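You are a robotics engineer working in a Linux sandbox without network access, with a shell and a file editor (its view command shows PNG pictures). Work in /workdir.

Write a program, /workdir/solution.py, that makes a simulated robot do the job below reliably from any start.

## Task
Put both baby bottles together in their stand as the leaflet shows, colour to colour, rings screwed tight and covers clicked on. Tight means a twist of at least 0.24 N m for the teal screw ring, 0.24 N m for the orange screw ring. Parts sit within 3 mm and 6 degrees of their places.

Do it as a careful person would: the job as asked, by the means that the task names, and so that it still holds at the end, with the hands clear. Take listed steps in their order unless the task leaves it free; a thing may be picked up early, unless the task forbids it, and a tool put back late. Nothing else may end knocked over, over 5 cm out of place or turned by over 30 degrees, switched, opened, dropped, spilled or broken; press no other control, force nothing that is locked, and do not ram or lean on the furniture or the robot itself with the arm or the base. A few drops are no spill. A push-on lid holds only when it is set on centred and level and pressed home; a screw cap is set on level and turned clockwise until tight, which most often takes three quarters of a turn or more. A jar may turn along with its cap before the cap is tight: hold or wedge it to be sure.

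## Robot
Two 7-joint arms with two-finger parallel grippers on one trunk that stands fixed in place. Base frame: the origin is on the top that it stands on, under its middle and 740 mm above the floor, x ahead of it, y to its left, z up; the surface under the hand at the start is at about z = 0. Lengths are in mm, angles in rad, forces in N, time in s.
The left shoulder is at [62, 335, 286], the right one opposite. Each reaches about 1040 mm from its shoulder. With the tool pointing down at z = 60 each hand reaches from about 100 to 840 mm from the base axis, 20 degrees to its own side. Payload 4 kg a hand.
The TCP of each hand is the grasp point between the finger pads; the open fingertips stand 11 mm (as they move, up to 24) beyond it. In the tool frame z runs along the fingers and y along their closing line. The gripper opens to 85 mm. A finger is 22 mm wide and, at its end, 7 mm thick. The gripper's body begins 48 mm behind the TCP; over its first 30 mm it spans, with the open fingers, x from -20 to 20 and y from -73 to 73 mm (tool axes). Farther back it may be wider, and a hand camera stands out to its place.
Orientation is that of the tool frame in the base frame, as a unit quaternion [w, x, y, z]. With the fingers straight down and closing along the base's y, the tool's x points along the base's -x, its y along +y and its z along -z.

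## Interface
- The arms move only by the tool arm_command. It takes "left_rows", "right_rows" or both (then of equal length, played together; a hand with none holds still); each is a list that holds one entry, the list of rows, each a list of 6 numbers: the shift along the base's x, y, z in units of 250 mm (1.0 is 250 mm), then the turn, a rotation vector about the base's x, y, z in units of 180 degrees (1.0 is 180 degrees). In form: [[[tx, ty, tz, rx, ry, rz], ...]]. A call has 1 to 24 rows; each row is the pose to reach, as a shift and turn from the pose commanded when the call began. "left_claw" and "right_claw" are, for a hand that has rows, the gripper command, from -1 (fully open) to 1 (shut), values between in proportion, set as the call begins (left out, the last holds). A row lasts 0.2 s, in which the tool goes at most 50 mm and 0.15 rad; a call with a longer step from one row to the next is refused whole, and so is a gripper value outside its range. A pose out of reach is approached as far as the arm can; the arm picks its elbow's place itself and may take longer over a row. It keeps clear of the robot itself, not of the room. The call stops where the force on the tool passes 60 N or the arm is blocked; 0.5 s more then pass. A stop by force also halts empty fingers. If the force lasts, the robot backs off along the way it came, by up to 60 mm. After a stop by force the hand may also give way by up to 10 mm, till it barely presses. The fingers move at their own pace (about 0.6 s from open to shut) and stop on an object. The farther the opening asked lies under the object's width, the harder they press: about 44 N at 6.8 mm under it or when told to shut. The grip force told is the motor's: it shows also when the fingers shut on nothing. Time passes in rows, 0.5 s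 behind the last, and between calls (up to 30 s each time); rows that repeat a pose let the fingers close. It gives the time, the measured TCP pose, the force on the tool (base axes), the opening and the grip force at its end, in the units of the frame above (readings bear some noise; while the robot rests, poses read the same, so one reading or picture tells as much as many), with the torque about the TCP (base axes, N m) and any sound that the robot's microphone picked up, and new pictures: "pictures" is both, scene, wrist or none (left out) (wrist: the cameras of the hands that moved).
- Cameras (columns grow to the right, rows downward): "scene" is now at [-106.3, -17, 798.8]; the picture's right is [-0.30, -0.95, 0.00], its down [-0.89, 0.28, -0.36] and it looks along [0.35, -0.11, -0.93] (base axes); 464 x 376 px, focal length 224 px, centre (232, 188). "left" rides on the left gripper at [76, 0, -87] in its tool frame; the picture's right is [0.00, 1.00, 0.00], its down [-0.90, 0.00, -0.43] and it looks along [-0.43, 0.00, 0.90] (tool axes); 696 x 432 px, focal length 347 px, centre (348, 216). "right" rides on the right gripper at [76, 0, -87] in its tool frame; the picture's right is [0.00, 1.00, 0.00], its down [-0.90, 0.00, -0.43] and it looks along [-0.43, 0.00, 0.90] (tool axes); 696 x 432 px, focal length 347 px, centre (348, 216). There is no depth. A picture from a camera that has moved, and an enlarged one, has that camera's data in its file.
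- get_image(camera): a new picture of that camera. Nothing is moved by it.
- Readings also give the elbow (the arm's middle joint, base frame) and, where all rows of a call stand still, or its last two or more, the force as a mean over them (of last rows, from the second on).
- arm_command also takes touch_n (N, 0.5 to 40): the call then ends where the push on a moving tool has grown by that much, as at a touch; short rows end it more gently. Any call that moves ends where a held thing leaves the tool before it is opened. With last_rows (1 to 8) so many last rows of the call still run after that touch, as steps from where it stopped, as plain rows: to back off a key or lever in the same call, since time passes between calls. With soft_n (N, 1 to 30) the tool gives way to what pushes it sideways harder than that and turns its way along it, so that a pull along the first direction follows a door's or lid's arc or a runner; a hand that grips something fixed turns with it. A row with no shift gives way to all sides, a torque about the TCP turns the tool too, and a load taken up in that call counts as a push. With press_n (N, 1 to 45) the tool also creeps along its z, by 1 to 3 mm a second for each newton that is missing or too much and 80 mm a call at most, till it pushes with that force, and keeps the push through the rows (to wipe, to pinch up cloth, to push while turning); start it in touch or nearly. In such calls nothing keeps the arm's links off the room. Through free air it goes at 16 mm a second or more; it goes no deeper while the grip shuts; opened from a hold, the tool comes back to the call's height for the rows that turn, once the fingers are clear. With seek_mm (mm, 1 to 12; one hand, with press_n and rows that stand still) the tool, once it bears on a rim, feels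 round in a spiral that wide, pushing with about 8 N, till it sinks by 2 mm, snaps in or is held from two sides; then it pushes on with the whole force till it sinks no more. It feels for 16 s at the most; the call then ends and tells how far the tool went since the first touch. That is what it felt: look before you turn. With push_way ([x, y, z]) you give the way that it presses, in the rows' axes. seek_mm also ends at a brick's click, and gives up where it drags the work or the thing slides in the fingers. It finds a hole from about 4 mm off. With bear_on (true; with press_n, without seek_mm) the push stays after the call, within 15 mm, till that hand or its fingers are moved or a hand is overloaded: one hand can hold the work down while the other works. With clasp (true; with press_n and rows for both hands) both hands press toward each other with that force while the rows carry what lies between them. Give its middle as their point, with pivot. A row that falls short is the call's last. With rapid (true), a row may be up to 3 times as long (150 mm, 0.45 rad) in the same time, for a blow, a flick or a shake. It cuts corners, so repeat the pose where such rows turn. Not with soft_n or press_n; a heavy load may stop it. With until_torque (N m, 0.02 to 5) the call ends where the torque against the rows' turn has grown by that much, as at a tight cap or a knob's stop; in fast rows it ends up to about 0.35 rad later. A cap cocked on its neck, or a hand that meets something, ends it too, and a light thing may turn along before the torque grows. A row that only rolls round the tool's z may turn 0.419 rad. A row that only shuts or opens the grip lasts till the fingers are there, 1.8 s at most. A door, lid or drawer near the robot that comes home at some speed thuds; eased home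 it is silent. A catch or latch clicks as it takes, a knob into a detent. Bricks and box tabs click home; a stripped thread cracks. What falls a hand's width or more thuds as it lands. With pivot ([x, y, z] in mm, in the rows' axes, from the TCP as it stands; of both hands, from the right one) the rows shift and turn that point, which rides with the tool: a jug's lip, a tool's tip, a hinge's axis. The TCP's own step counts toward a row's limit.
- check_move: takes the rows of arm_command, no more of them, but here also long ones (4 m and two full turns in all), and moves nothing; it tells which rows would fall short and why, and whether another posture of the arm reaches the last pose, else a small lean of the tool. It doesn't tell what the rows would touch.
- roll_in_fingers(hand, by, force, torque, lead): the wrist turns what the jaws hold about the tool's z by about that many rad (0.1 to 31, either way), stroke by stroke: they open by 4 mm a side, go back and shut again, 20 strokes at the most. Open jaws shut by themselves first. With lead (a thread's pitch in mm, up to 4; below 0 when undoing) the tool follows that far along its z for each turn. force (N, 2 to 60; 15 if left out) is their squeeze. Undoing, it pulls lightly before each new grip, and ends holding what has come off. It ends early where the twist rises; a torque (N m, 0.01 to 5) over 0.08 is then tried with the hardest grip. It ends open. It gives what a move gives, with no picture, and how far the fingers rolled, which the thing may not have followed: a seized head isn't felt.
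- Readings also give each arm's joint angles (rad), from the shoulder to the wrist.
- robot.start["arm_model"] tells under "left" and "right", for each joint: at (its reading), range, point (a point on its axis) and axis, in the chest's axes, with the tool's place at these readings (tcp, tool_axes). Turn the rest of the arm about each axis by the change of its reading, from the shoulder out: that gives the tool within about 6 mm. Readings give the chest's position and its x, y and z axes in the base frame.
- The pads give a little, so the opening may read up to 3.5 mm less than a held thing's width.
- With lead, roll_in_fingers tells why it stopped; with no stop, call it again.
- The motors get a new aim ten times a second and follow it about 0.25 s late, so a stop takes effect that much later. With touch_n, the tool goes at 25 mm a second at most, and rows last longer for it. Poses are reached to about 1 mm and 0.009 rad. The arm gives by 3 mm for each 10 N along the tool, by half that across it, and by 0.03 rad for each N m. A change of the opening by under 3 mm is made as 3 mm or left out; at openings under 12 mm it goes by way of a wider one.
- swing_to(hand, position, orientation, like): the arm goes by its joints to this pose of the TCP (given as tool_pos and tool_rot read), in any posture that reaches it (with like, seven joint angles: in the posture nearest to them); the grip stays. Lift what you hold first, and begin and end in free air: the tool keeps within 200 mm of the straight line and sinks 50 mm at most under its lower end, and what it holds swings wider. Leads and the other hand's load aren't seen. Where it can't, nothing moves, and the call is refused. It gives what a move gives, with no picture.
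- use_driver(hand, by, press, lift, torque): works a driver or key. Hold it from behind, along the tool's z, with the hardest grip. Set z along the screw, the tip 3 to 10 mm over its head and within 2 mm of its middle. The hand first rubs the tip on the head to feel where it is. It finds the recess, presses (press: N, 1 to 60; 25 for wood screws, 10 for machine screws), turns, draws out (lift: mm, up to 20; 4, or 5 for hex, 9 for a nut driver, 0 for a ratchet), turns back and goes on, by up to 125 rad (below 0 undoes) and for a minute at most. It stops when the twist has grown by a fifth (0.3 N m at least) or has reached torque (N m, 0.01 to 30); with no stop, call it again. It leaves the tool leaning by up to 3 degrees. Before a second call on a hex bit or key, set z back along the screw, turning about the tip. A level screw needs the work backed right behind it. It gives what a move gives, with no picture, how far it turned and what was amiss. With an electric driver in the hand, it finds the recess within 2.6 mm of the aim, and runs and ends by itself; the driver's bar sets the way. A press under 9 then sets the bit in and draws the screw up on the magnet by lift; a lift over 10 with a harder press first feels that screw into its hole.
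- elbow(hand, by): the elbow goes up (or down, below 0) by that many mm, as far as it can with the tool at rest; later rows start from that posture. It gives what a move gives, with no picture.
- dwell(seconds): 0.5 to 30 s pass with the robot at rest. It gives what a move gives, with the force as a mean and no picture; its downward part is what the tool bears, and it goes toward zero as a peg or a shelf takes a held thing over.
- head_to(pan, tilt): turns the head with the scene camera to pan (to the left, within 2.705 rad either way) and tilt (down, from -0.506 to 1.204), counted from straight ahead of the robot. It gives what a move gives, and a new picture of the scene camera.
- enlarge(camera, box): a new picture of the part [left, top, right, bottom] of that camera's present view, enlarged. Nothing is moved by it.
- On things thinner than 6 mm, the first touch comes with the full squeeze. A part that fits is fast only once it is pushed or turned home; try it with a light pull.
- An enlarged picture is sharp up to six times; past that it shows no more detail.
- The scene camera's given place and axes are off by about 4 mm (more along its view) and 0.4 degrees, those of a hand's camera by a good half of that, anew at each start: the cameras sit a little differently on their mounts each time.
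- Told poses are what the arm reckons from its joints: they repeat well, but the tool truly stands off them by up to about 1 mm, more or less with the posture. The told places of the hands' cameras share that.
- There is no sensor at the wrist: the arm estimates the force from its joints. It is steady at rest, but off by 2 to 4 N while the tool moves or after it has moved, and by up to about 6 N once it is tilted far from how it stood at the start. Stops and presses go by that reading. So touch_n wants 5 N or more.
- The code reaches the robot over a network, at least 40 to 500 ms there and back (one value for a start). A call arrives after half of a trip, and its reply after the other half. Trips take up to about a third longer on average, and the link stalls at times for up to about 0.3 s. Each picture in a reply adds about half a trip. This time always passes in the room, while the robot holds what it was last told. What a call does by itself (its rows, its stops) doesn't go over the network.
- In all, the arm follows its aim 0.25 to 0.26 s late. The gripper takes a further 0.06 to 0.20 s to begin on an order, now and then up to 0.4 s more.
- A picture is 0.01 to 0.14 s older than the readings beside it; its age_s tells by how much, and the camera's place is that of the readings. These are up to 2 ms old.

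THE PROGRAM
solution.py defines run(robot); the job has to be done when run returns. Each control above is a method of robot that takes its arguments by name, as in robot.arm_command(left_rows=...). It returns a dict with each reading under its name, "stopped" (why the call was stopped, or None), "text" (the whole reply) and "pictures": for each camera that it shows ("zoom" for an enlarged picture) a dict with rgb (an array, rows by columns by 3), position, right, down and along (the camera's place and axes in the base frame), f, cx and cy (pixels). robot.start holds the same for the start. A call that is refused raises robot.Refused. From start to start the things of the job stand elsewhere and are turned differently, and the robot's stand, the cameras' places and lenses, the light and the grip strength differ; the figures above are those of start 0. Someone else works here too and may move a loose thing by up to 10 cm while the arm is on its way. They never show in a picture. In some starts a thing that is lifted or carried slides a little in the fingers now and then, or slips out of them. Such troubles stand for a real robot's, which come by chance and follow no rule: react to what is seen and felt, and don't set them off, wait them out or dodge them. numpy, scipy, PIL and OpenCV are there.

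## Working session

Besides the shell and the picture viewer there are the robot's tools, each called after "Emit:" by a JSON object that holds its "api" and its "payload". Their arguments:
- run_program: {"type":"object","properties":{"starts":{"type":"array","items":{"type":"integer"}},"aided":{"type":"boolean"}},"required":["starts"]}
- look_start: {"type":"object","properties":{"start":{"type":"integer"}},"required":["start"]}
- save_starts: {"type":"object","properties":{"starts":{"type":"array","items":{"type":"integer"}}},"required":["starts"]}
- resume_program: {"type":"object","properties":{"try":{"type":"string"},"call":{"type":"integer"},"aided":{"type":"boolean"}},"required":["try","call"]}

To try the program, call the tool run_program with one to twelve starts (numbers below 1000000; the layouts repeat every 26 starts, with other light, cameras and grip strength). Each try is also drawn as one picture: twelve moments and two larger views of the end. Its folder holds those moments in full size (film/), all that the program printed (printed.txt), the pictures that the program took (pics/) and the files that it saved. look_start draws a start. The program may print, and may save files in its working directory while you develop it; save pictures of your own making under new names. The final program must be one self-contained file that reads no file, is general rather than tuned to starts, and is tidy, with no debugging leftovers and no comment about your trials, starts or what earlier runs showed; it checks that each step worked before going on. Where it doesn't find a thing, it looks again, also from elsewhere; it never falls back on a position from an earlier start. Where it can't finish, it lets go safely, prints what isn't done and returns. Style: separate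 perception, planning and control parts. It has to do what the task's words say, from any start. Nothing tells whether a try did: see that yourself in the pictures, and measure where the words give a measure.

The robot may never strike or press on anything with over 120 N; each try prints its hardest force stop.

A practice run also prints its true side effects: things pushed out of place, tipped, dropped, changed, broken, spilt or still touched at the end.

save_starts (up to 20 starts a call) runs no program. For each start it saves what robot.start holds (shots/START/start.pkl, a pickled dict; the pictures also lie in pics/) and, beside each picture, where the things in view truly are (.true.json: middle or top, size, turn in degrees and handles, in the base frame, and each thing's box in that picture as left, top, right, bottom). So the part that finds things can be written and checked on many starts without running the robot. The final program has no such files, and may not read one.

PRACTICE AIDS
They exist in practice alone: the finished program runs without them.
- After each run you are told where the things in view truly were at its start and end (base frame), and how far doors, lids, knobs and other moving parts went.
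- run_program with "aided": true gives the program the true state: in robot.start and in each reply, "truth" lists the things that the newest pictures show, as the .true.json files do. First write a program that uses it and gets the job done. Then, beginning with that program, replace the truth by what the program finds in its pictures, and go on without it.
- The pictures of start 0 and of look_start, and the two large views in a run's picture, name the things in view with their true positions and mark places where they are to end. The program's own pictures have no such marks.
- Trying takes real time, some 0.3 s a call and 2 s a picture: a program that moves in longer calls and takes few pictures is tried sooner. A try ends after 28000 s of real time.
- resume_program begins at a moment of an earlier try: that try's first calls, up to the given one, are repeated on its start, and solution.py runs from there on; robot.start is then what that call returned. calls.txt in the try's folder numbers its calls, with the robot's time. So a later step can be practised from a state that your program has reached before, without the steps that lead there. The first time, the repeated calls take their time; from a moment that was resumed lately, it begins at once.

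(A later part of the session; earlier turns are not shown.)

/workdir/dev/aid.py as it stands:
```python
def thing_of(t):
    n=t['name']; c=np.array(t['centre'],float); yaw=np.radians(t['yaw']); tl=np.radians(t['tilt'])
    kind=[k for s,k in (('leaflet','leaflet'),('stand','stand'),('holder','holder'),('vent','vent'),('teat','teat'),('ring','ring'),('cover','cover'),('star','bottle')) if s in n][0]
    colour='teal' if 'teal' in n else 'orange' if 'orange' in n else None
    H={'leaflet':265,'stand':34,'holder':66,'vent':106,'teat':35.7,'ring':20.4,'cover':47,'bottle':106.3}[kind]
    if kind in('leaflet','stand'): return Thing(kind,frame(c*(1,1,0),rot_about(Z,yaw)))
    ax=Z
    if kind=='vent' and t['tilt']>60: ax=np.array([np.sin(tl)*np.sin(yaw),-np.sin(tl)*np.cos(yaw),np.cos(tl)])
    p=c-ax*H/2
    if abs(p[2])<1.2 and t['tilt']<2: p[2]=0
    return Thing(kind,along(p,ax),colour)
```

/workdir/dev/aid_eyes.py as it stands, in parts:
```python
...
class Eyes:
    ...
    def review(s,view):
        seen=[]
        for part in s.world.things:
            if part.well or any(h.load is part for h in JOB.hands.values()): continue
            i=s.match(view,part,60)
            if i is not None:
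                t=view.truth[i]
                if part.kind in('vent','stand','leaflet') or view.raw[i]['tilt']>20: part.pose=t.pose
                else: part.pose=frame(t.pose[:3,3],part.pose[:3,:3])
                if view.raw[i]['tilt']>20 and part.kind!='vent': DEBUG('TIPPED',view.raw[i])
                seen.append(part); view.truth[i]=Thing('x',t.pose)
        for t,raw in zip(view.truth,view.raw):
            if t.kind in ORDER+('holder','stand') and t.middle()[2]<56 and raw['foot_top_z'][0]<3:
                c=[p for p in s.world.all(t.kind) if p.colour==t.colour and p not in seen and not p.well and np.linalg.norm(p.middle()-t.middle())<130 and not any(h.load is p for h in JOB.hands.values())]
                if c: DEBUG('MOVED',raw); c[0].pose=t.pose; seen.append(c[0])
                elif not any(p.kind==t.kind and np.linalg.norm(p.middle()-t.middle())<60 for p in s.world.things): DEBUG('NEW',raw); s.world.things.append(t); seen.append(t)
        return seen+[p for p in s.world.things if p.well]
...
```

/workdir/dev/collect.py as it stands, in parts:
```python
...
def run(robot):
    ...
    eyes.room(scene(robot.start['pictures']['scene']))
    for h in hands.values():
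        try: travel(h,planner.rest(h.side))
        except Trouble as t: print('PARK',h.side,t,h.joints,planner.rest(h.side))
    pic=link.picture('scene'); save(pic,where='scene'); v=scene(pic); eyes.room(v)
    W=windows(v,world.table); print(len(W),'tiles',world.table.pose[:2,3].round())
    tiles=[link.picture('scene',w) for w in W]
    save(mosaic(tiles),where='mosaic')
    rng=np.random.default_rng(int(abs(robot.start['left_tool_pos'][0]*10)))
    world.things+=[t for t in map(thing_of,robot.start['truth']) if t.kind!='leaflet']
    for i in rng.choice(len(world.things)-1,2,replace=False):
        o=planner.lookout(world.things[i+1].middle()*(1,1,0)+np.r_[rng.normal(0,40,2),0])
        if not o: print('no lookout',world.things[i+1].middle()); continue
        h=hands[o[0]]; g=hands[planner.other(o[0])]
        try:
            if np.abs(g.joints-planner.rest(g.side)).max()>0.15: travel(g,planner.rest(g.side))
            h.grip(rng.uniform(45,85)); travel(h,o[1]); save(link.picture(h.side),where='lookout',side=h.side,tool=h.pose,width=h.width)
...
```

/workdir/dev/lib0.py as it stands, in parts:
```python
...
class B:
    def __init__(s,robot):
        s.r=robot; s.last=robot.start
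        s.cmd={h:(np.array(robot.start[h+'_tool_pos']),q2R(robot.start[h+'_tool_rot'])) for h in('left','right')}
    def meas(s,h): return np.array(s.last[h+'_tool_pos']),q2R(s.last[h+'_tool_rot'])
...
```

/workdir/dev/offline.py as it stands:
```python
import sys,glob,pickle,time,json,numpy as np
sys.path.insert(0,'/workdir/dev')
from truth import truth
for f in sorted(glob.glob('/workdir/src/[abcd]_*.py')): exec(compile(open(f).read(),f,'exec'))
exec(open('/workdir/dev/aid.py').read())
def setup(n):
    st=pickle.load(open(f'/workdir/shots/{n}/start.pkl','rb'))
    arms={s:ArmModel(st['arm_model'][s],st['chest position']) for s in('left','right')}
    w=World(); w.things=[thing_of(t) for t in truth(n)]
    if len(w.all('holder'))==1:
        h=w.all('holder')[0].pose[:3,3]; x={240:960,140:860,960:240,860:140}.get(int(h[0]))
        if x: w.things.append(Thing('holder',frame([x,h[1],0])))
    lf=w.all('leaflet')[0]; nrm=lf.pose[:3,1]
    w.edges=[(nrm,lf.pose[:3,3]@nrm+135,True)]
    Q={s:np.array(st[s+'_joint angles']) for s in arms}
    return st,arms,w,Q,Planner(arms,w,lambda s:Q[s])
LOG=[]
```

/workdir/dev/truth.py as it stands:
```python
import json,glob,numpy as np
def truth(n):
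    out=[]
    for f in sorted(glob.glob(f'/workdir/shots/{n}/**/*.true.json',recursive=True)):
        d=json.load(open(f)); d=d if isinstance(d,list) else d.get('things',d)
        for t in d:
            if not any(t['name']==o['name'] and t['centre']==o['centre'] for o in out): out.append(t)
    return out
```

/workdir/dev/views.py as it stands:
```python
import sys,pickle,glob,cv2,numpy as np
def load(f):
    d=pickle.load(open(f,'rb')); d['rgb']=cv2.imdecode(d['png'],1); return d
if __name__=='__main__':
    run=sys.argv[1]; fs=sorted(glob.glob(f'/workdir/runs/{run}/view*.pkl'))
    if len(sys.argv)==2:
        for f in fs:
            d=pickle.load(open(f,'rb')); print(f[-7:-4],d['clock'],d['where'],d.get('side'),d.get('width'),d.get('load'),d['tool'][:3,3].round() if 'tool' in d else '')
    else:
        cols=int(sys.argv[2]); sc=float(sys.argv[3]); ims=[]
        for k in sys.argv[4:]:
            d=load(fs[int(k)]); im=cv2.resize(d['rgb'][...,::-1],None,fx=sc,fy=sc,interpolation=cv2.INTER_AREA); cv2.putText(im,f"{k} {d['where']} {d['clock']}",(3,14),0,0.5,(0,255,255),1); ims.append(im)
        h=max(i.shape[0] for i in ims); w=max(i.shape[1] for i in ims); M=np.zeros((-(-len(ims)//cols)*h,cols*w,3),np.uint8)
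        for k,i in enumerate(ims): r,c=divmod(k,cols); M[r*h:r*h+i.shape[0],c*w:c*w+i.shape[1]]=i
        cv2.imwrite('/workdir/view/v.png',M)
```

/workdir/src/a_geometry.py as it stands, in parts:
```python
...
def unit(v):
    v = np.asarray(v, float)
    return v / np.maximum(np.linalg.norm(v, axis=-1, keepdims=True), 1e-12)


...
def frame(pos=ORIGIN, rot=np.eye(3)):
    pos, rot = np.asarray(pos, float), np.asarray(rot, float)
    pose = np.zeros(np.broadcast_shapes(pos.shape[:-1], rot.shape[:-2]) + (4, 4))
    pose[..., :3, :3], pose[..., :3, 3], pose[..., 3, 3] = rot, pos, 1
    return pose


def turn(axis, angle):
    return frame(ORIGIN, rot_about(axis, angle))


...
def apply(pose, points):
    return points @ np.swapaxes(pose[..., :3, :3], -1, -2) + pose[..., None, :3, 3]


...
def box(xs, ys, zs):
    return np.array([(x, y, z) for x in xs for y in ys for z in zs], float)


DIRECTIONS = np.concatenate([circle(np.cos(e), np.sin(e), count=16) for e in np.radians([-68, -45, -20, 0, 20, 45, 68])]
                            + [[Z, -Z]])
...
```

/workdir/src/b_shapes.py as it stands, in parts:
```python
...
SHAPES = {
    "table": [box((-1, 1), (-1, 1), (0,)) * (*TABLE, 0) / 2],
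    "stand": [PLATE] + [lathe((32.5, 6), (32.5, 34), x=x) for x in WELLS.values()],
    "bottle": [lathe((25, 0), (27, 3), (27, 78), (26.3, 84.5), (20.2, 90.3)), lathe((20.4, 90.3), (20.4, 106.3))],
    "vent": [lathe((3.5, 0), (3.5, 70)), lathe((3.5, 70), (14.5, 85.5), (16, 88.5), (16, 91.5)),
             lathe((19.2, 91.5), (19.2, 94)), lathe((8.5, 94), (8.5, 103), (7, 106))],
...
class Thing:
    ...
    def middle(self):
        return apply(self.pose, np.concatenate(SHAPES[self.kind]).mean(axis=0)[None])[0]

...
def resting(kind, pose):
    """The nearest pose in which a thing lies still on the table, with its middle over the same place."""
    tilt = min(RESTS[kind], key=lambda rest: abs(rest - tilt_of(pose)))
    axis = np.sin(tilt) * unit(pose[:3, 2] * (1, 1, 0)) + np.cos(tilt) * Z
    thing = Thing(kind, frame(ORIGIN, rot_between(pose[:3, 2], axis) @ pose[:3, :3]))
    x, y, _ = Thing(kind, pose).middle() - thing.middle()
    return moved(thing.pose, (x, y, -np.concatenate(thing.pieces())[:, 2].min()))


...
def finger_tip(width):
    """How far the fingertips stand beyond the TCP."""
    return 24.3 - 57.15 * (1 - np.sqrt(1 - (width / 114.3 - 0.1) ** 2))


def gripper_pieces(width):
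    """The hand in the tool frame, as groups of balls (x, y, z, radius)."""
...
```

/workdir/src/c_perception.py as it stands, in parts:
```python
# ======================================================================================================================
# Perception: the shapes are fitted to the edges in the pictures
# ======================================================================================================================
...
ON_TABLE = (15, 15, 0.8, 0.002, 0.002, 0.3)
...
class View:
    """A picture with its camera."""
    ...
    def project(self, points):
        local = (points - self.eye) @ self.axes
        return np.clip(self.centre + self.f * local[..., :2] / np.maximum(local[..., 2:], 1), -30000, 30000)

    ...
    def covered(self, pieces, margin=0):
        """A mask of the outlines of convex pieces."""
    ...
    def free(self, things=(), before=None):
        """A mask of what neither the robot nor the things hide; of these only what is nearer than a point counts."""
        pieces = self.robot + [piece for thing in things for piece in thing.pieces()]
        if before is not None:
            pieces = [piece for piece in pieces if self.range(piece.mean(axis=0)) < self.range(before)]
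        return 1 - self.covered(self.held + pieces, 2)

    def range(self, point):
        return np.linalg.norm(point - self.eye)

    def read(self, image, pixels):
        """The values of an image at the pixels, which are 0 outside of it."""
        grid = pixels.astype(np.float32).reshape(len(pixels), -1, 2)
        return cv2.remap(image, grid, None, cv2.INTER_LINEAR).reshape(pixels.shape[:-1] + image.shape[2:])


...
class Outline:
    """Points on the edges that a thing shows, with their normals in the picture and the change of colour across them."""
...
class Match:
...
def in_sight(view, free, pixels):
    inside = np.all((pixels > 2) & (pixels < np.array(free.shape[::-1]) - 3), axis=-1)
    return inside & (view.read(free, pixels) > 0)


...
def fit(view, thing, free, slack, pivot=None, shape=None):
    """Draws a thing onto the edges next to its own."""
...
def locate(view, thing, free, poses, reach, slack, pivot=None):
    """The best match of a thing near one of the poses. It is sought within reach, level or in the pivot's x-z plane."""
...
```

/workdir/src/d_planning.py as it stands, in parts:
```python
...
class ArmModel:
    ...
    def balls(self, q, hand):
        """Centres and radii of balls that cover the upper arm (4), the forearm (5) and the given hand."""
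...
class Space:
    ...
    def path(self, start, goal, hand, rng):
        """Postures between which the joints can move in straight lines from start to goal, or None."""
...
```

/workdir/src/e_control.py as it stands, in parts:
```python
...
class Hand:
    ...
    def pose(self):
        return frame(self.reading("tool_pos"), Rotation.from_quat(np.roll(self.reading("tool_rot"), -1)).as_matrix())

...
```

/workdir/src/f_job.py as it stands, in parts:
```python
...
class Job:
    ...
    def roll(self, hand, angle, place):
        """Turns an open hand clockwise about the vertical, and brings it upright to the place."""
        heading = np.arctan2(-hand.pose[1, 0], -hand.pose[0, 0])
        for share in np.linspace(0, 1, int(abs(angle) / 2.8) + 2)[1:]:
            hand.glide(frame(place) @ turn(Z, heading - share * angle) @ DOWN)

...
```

```bash
cd /workdir; OMP_NUM_THREADS=1 python3 dev/t_disc.py -v 025_start60 | head -50; python3 -c "
import cv2
i=cv2.imread('/workdir/view/60.png'); print(i.shape); cv2.imwrite('/workdir/view/v.png',cv2.resize(i[30:680,300:900],None,fx=1.8,fy=1.8,interpolation=cv2.INTER_CUBIC))"
```

```text
025_start60 2.2 missed [('teal bottle', [695.0, 9.0]), ('vent', [974.0, 52.0]), ('orange bottle', [387.0, 175.0])] false [('holder', [867.0, 22.0], 0.0), ('holder', [141.0, 27.0], 0.0)] wrong [('stand', 'stand'), ('orange cover', 'orange cover')] maxerr 16.9
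   vent [933.  74.] True 0.27 1.0 3.12 47
   vent [277. 191.] True 0.96 1.0 1.03 3
   vent [438. -32.] True 0.23 1.0 3.11 276
   vent [664. 121.] True 0.16 1.0 3.07 318
   vent [890.   1.] True 0.09 1.0 3.14 98
   teal ring [487. -66.] True 0.71 1.0 0.66 4
   teal ring [714. 128.] True 0.35 1.0 2.1 300
   teal ring [1001.   41.] True 0.26 1.0 3.04 527
   orange ring [276. -37.] True 0.74 1.0 0.53 3
   teal cover [698. 125.] True 0.92 1.0 1.55 6
   holder [867.  22.] True 0.91 1.0 0.57 999
   holder [141.  27.] True 1.0 1.0 0.67 999
   holder [542. 162.] True 0.2 1.0 3.04 999
   holder [489.  93.] True 0.34 1.0 2.97 999
   holder [585. 122.] True 0.28 1.0 3.02 999
   teat [ 824. -131.] True 1.0 1.0 1.1 6
   teat [380. -36.] True 1.0 1.0 0.49 2
   stand [547. 126.] True 0.74 1.0 1.44 17
   orange cover [291.  50.] True 1.0 1.0 2.38 3
   orange cover [876. -52.] True 0.18 1.0 2.02 597
   orange cover [-141.   62.] True 0.25 1.0 2.11 429
   orange cover [ 930. -322.] True 0.14 0.54 2.03 742
   orange cover [548. -84.] True 0.13 0.86 2.09 293
   bottle [700.   7.] True 0.58 1.0 1.49 6
   bottle [664.   9.] True 0.3 1.0 2.23 31
   bottle [391. 175.] True 0.52 1.0 2.78 4
   bottle [255.  40.] True 0.21 1.0 2.28 189
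   bottle [332. 148.] True 0.2 1.0 2.09 61
   teal ring [985.  52.] False 0.39 1.0 2.42 515
   orange cover [296.  50.] False 0.94 1.0 1.27 9
   orange cover [884. -73.] False 0.22 1.0 1.96 609
   orange cover [-129.   57.] False 0.35 0.71 2.18 417
   orange cover [ 931. -325.] False 0.16 0.54 2.02 744
   orange cover [551. -86.] False 0.14 0.85 2.06 295
   bottle [748.   7.] False 0.55 1.0 1.45 65
   bottle [660.  10.] False 0.22 1.0 2.23 51
   bottle [414. 180.] False 0.44 1.0 1.83 46
   bottle [304. 172.] False 0.35 1.0 2.09 91
   bottle [232.   9.] False 0.27 0.94 2.16 230
('bottle', None) TRUE 0.52/2.8 0.58/1.5 maxcol 2.8 | FALSE 0.30/2.2 0.21/2.3 0.20/2.1 | tipped 0.55/1.5 0.44/1.8 0.35/2.1
('cover', 'orange') TRUE 1.00/2.4 maxcol 2.4 | FALSE 0.25/2.1 0.18/2.0 0.14/2.0 0.13/2.1 | tipped 0.94/1.3 0.35/2.2 0.22/2.0
('cover', 'teal') TRUE 0.92/1.6 maxcol 1.6 | FALSE  | tipped 
('holder', None) TRUE  maxcol 0 | FALSE 1.00/0.7 0.91/0.6 0.34/3.0 0.28/3.0 | tipped 
('ring', 'orange') TRUE 0.74/0.5 maxcol 0.5 | FALSE  | tipped 
('ring', 'teal') TRUE 0.71/0.7 maxcol 0.7 | FALSE 0.35/2.1 0.26/3.0 | tipped 0.39/2.4
('stand', None) TRUE 0.74/1.4 maxcol 1.4 | FALSE  | tipped 
('teat', None) TRUE 1.00/1.1 1.00/0.5 maxcol 1.1 | FALSE  | tipped 
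('vent', None) TRUE 0.96/1.0 maxcol 1.0 | FALSE 0.27/3.1 0.23/3.1 0.16/3.1 0.09/3.1 | tipped 
(941, 1001, 3)
```

View /workdir/view/v.png

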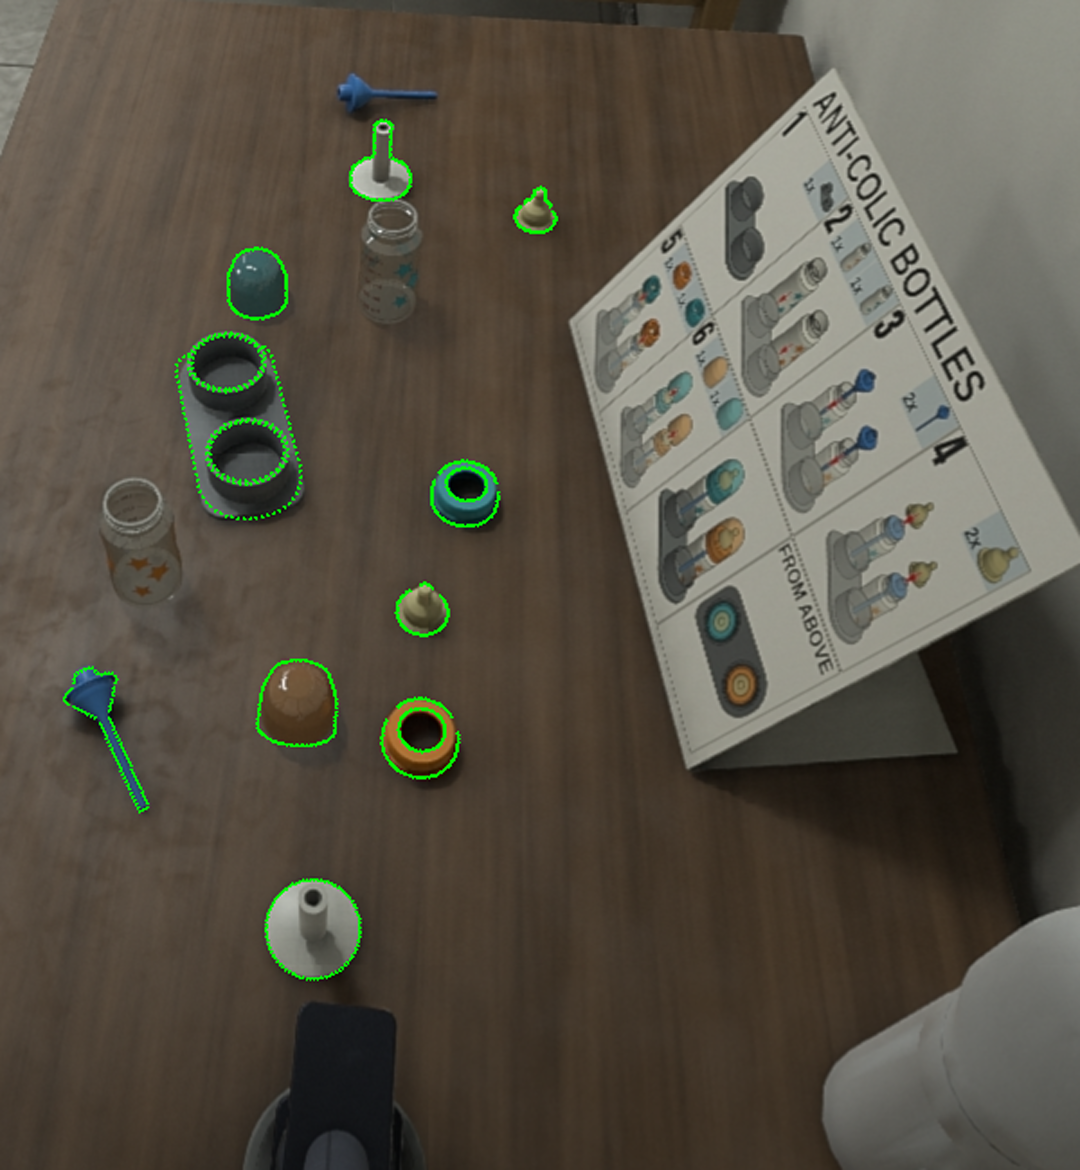

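```bash
cd /workdir; python3 - <<'E'
s=open('/workdir/src/b_shapes.py').read()
s=s.replace("axis = np.sin(tilt) * unit(pose[:3, 2] * (1, 1, 0)) + np.cos(tilt) * Z","axis = (turn(Z, np.arctan2(pose[1, 2], pose[0, 2])) @ turn(Y, tilt))[:3, 2]")
open('/workdir/src/b_shapes.py','w').write(s)
E
cat > dev/profile.py <<'E'
import sys; sys.path.insert(0,'/workdir/dev')
from offline import *
from views import load
np.set_printoptions(precision=2,suppress=True,linewidth=200)
kind=sys.argv[1]; col=sys.argv[2] if len(sys.argv)>2 else None
sets={'scene':sorted(glob.glob('/workdir/runs/025_*/view001.pkl')),'look':sorted(glob.glob('/workdir/runs/025_*/view00[23].pkl')),'take':[f for f in sorted(glob.glob('/workdir/runs/02[034]_*/view*.pkl')) if pickle.load(open(f,'rb'))['where']=='take']}
for name,fs in sets.items():
    P={}
    for f in fs:
        d=load(f); v=View(d); T=d['truth'] if name!='scene' else load(f.replace('001','000'))['truth']
        if 'tool' in d: v.held=[apply(d['tool'],box((-40,40),(-80,80),(-60,22)))]
        for t in T:
            th=thing_of(t)
            if th.kind!=kind or (col and th.colour!=col) or t['foot_top_z'][0]>1 or (t['tilt']>5 and kind!='vent') or (name=='take' and v.range(th.middle())>260): continue
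            fr=v.free(); m=locate(v,th,fr,[th.pose],10,ON_TABLE)
            if m.shown<0.8 or m.score<0.35: continue
            th.pose=m.pose; o=Outline(v,th); px=v.project(o.points); off=np.arange(-6,7.)
            pr=v.read(v.colour,px[:,None]+off[:,None]*o.normals[:,None]); s=in_sight(v,fr,px); z=apply(np.linalg.inv(th.pose),o.points)[:,2]; r=np.linalg.norm(apply(np.linalg.inv(th.pose),o.points)[:,:2],axis=1)
            idx=np.arange(len(px)); groups={'low':(idx<o.outer)&(z<4),'side':(idx<o.outer)&(z>=4)&(z<88),'neck':(idx<o.outer)&(z>=88),'circ+':(idx>=o.outer)&(r>19),'circ-':(idx>=o.outer)&(r<19)}
            for g,sel in groups.items():
                if (sel&s).sum()>3: P.setdefault(g,[]).append(np.median(pr[sel&s]-pr[sel&s][:,-2:].mean(axis=1,keepdims=True),axis=0))
    for g,L in P.items():
        print(name,g,len(L)); print((np.mean(L,axis=0).T*100).round().astype(int))
E
OMP_NUM_THREADS=1 python3 dev/profile.py bottle
```

```text
scene low 24
[[ 17  17  17  15  11   9   4  -1  -2  -1   0   0   0]
 [-10 -10 -10  -9  -8  -7  -5  -2  -1  -1   0   0   0]
 [  9   9   8   7   7   6   4   2   1   1   0   0   0]]
scene side 24
[[ 27  25  23  19  15  10   4   1   0   0   0   0   0]
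 [-12 -12 -11 -10  -8  -6  -3  -1   0   0   0   0   0]
 [ 10  10   9   8   7   5   3   1   0   0   0   0   0]]
scene neck 23
[[ 18  26  31  37  49  51  26   4   0   0   0   0   0]
 [-10 -11 -13 -13 -14 -13  -9  -3  -1   0   0   0   0]
 [  8  10  11  12  13  13   9   3   1   0   0   0   0]]
scene circ+ 24
[[  7   9  12  20  38  48  32  13   6   4   1   0   0]
 [ -6  -7  -8 -10 -11 -12  -8  -4  -2  -1   0   0   0]
 [  5   5   6   7  10  11   8   4   2   1   0   0   0]]
scene circ- 24
[[-5 -3 -1  2 18 38 36 18  6  3  1  0  0]
 [ 5  5  4  2 -2 -5 -6 -4 -2 -2 -1  0  0]
 [-4 -4 -3 -1  3  6  6  4  2  1  1  0  0]]
look low 1
[[ -6  -4  -3  -5  -8 -10  -4   0   0   0   0   0   0]
 [ -2  -2  -1   0   1   1   0   0  -1  -1   0   0   0]
 [ -2  -2  -3  -4  -3  -2   0   0   0   0   0   0   0]]
look side 1
[[ 18  17  15   8   5   1   0   1   0   0   0   0   0]
 [-10 -10 -10 -10  -8  -6  -3  -1   0   0   0   0   0]
 [  5   6   7   6   5   2   1   1   0   0   0   0   0]]
look neck 1
[[ 25  31  37  53  62  51  24   2   0   0   0   0   0]
 [-13 -14 -15 -16 -15 -14  -9  -3   0   0   0   0   0]
 [  8   9  10  11  12  11   8   3   1   0   0   0   0]]
look circ+ 1
[[ -3  -2  16  39  56  53  34  13   6   2   1   0   0]
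 [ -6  -6 -10 -13 -14 -13  -9  -5  -2  -1   0   0   0]
 [  1   3   6   9  10  10   8   4   2   1   0   0   0]]
look circ- 1
[[18 16 16 36 57 64 50 22  9  3  2  1 -1]
 [ 4  2 -1 -4 -6 -6 -6 -4 -3 -1 -1  0  0]
 [ 0  1  3  5  7  8  7  5  2  1  0  0  0]]
```

```bash
cd /workdir; cat >> src/b_shapes.py <<'E'

def pads(width):
    """The finger pads in the tool frame."""
    tip = finger_tip(width)
    return [box((-11, 11), (side * width / 2, side * (width / 2 + 6.5)), (tip - 37.5, tip)) for side in (1, -1)]


def finger_pieces(width):
    """Convex pieces in the tool frame that cover what the hand's camera sees of the hand."""
    hulls = [(balls[:, None, :3] + balls[:, None, 3:] * DIRECTIONS[::3]).reshape(-1, 3) for balls in gripper_pieces(width)[:4]]
    return pads(width) + hulls + [box((-20, 20), (-40, 40), (-60, -48))]


E
cat > dev/t_fing.py <<'E'
import sys; sys.path.insert(0,'/workdir/dev')
from offline import *
from views import load
ims=[]
for f in ('025_start60/view002','024_start3/view048','024_start3/view059','024_start3/view044'):
    d=load(f'/workdir/runs/{f}.pkl'); v=View(d); S=2.2; x0,y0,x1,y1=150,215,546,432
    im=cv2.resize(np.clip(d['rgb'][y0:y1,x0:x1,::-1]*1.8,0,255).astype(np.uint8),None,fx=S,fy=S,interpolation=cv2.INTER_CUBIC)
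    for k,pc in enumerate(finger_pieces(d['width'])):
        px=(v.project(apply(d['tool'],pc))-[x0,y0]+.5)*S-.5
        cv2.polylines(im,[cv2.convexHull(px.round().astype(np.int32))],True,(0,255,0) if k<2 else (0,0,255),1)
    ims.append(im)
cv2.imwrite('/workdir/view/v.png',np.vstack([np.hstack(ims[:2]),np.hstack(ims[2:])]))
E
python3 dev/t_fing.py
```

```text
(no output)
```

View /workdir/view/v.png

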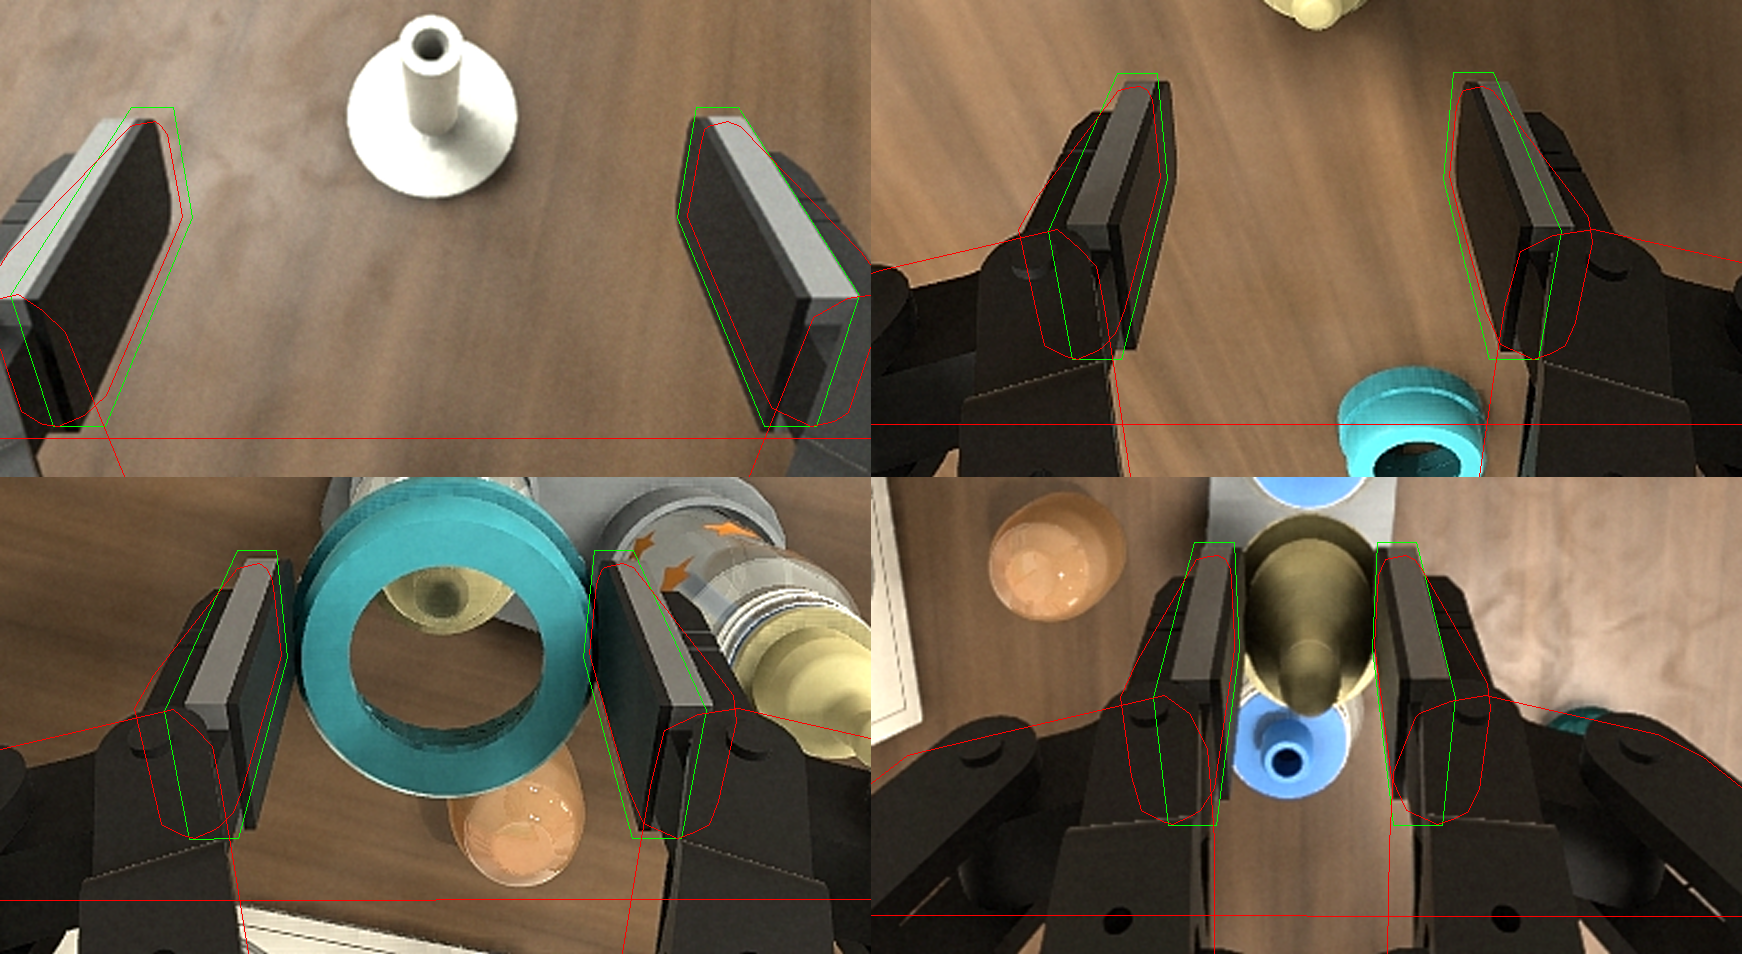

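```bash
cd /workdir; python3 - <<'E'
s=open('/workdir/src/b_shapes.py').read()
s=s[:s.index('def finger_pieces')]+'''def finger_backs(width):
    """Convex pieces in the tool frame that cover the fingers behind their pads."""
    tip, half = finger_tip(width), width / 2
    backs = [box((-8, 8), (side * (half + 6.5), side * (half + 13)), (tip - 45, tip - 9)) for side in (1, -1)]
    links = [balls[:, None, :3] + 13 * DIRECTIONS[::3] for balls in gripper_pieces(width)[2:4]]
    return backs + [link.reshape(-1, 3) for link in links]


'''
open('/workdir/src/b_shapes.py','w').write(s)
E
cat > dev/t_cal.py <<'E'
import sys; sys.path.insert(0,'/workdir/dev')
from offline import *
from views import load
np.set_printoptions(precision=2,suppress=True,linewidth=200)
def cal(d,tool,width):
    v=View(d); free=1-v.covered([apply(tool,p) for p in finger_backs(width)],2)
    th=Thing('fingers',tool)
    import offline; offline.SHAPES['fingers']=pads(width)
    m=locate(v,th,free,[tool],0.1,(3,3,3,.001,.001,.001),tool) if 0 else None
    m=max((fit(v,replace(th,pose=tool@frame([x,y,0])),free,(3,3,3,.001,.001,.001),tool) for x in(0,) for y in (-1.5,0,1.5)),key=Match.worth)
    m=fit(v,replace(th,pose=m.pose),free,(3,3,3,.001,.001,.001),tool)
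    return (np.linalg.inv(tool)@m.pose)[:3,3],m.score,m.shown
R=[]
for n in range(40):
    st=pickle.load(open(f'shots/{n}/start.pkl','rb'))
    for s in('left','right'):
        tool=frame(st[s+'_tool_pos'],Rotation.from_quat(np.roll(st[s+'_tool_rot'],-1)).as_matrix()); R.append(np.r_[cal(st['pictures'][s],tool,85)])
R=np.array(R); g=R[:,3]>0.6; print(g.sum(),R[g].mean(0),R[g].std(0),np.percentile(R[:,3],[10,50,90]))
for run in ('024_start3','020_start1','023_start3','023_start8','024_start8'):
    for s in('left','right'):
        o=[]
        for f in sorted(glob.glob(f'/workdir/runs/{run}/view*.pkl')):
            d=load(f)
            if d.get('side')==s and not d['load'] and d['width']>40: o.append(np.r_[d['width'],cal(d,d['tool'],d['width'])[0],cal(d,d['tool'],d['width'])[1]])
        o=np.array(o); print(run,s,len(o),np.median(o[:,1:4],0),o[:,1:4].std(0))
        if run=='024_start3' and s=='right': print(o[np.argsort(o[:,0])].T)
E
sed -i 's/R.append(np.r_\[cal(\(.*\))\])/c=cal(\1); R.append(np.r_[c[0],c[1],c[2]])/' dev/t_cal.py; OMP_NUM_THREADS=1 python3 dev/t_cal.py
```

```text
7 [ 0.3   0.23 -0.85  0.64  0.53] [1.59 0.88 2.24 0.02 0.04] [0.35 0.48 0.59]
024_start3 left 10 [ 0.03  1.8  -0.36] [0.48 0.39 1.33]
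024_start3 right 33 [-1.58  0.18  2.84] [0.74 0.41 1.6 ]
[[44.1  49.5  49.5  52.3  52.3  54.2  54.2  58.5  58.5  58.5  58.5  60.1  60.1  60.5  60.5  62.4  62.4  64.   64.   64.   64.4  67.1  67.9  67.9  70.6  70.6  73.3  73.3  73.7  73.7  73.7  73.7
  85.  ]
 [-1.94 -2.17 -2.08 -2.02 -1.9  -1.61 -1.67 -2.59 -2.27 -2.04 -1.55 -1.81 -2.41 -0.98 -1.24 -1.39 -0.9  -1.58 -1.29 -1.52 -1.11  0.99 -1.17 -1.08 -1.09 -3.17 -2.35 -1.49 -1.48 -2.44 -1.55 -2.59
  -0.38]
 [ 0.55  0.37  0.48  0.04 -0.11  0.16  0.22 -0.18  0.34  0.13  0.22  0.12 -0.05 -0.09  0.01  0.18 -0.05  0.13  0.25  0.41  1.02 -1.2   0.19  0.14  0.44  0.48 -0.2   0.34 -0.02  1.11 -0.05  0.65
   0.98]
 [ 1.19  2.2   1.94  3.62  3.97  2.17  2.68  3.71  4.96  3.61  2.84  2.83  3.22  2.38  2.59  3.44  2.77  1.63  3.42  2.07  5.99 -3.4   1.36  4.51  4.21  3.14  3.93  2.38  5.43  3.36  4.08  1.56
   1.65]
 [ 0.34  0.42  0.37  0.6   0.57  0.5   0.45  0.74  0.79  0.64  0.61  0.33  0.38  0.44  0.46  0.68  0.53  0.33  0.52  0.37  0.55  0.17  0.32  0.62  0.8   0.68  0.38  0.29  0.65  0.67  0.63  0.47
   0.37]]
020_start1 left 26 [ 0.74  0.46 -4.09] [0.79 0.26 0.65]
020_start1 right 7 [ 1.16 -0.17 -2.24] [0.65 0.31 0.99]
023_start3 left 1 [0.88 2.06 0.14] [0. 0. 0.]
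023_start3 right 28 [-1.78  0.13  2.68] [0.31 0.21 0.27]
023_start8 left 3 [ 0.26 -2.01 -3.45] [0.35 0.68 0.21]
023_start8 right 15 [-2.02 -0.76 -3.26] [1.04 0.33 0.75]
024_start8 left 1 [-0.43 -0.92 -3.45] [0. 0. 0.]
024_start8 right 4 [-0.81 -0.74 -3.03] [0.73 0.21 0.73]
```

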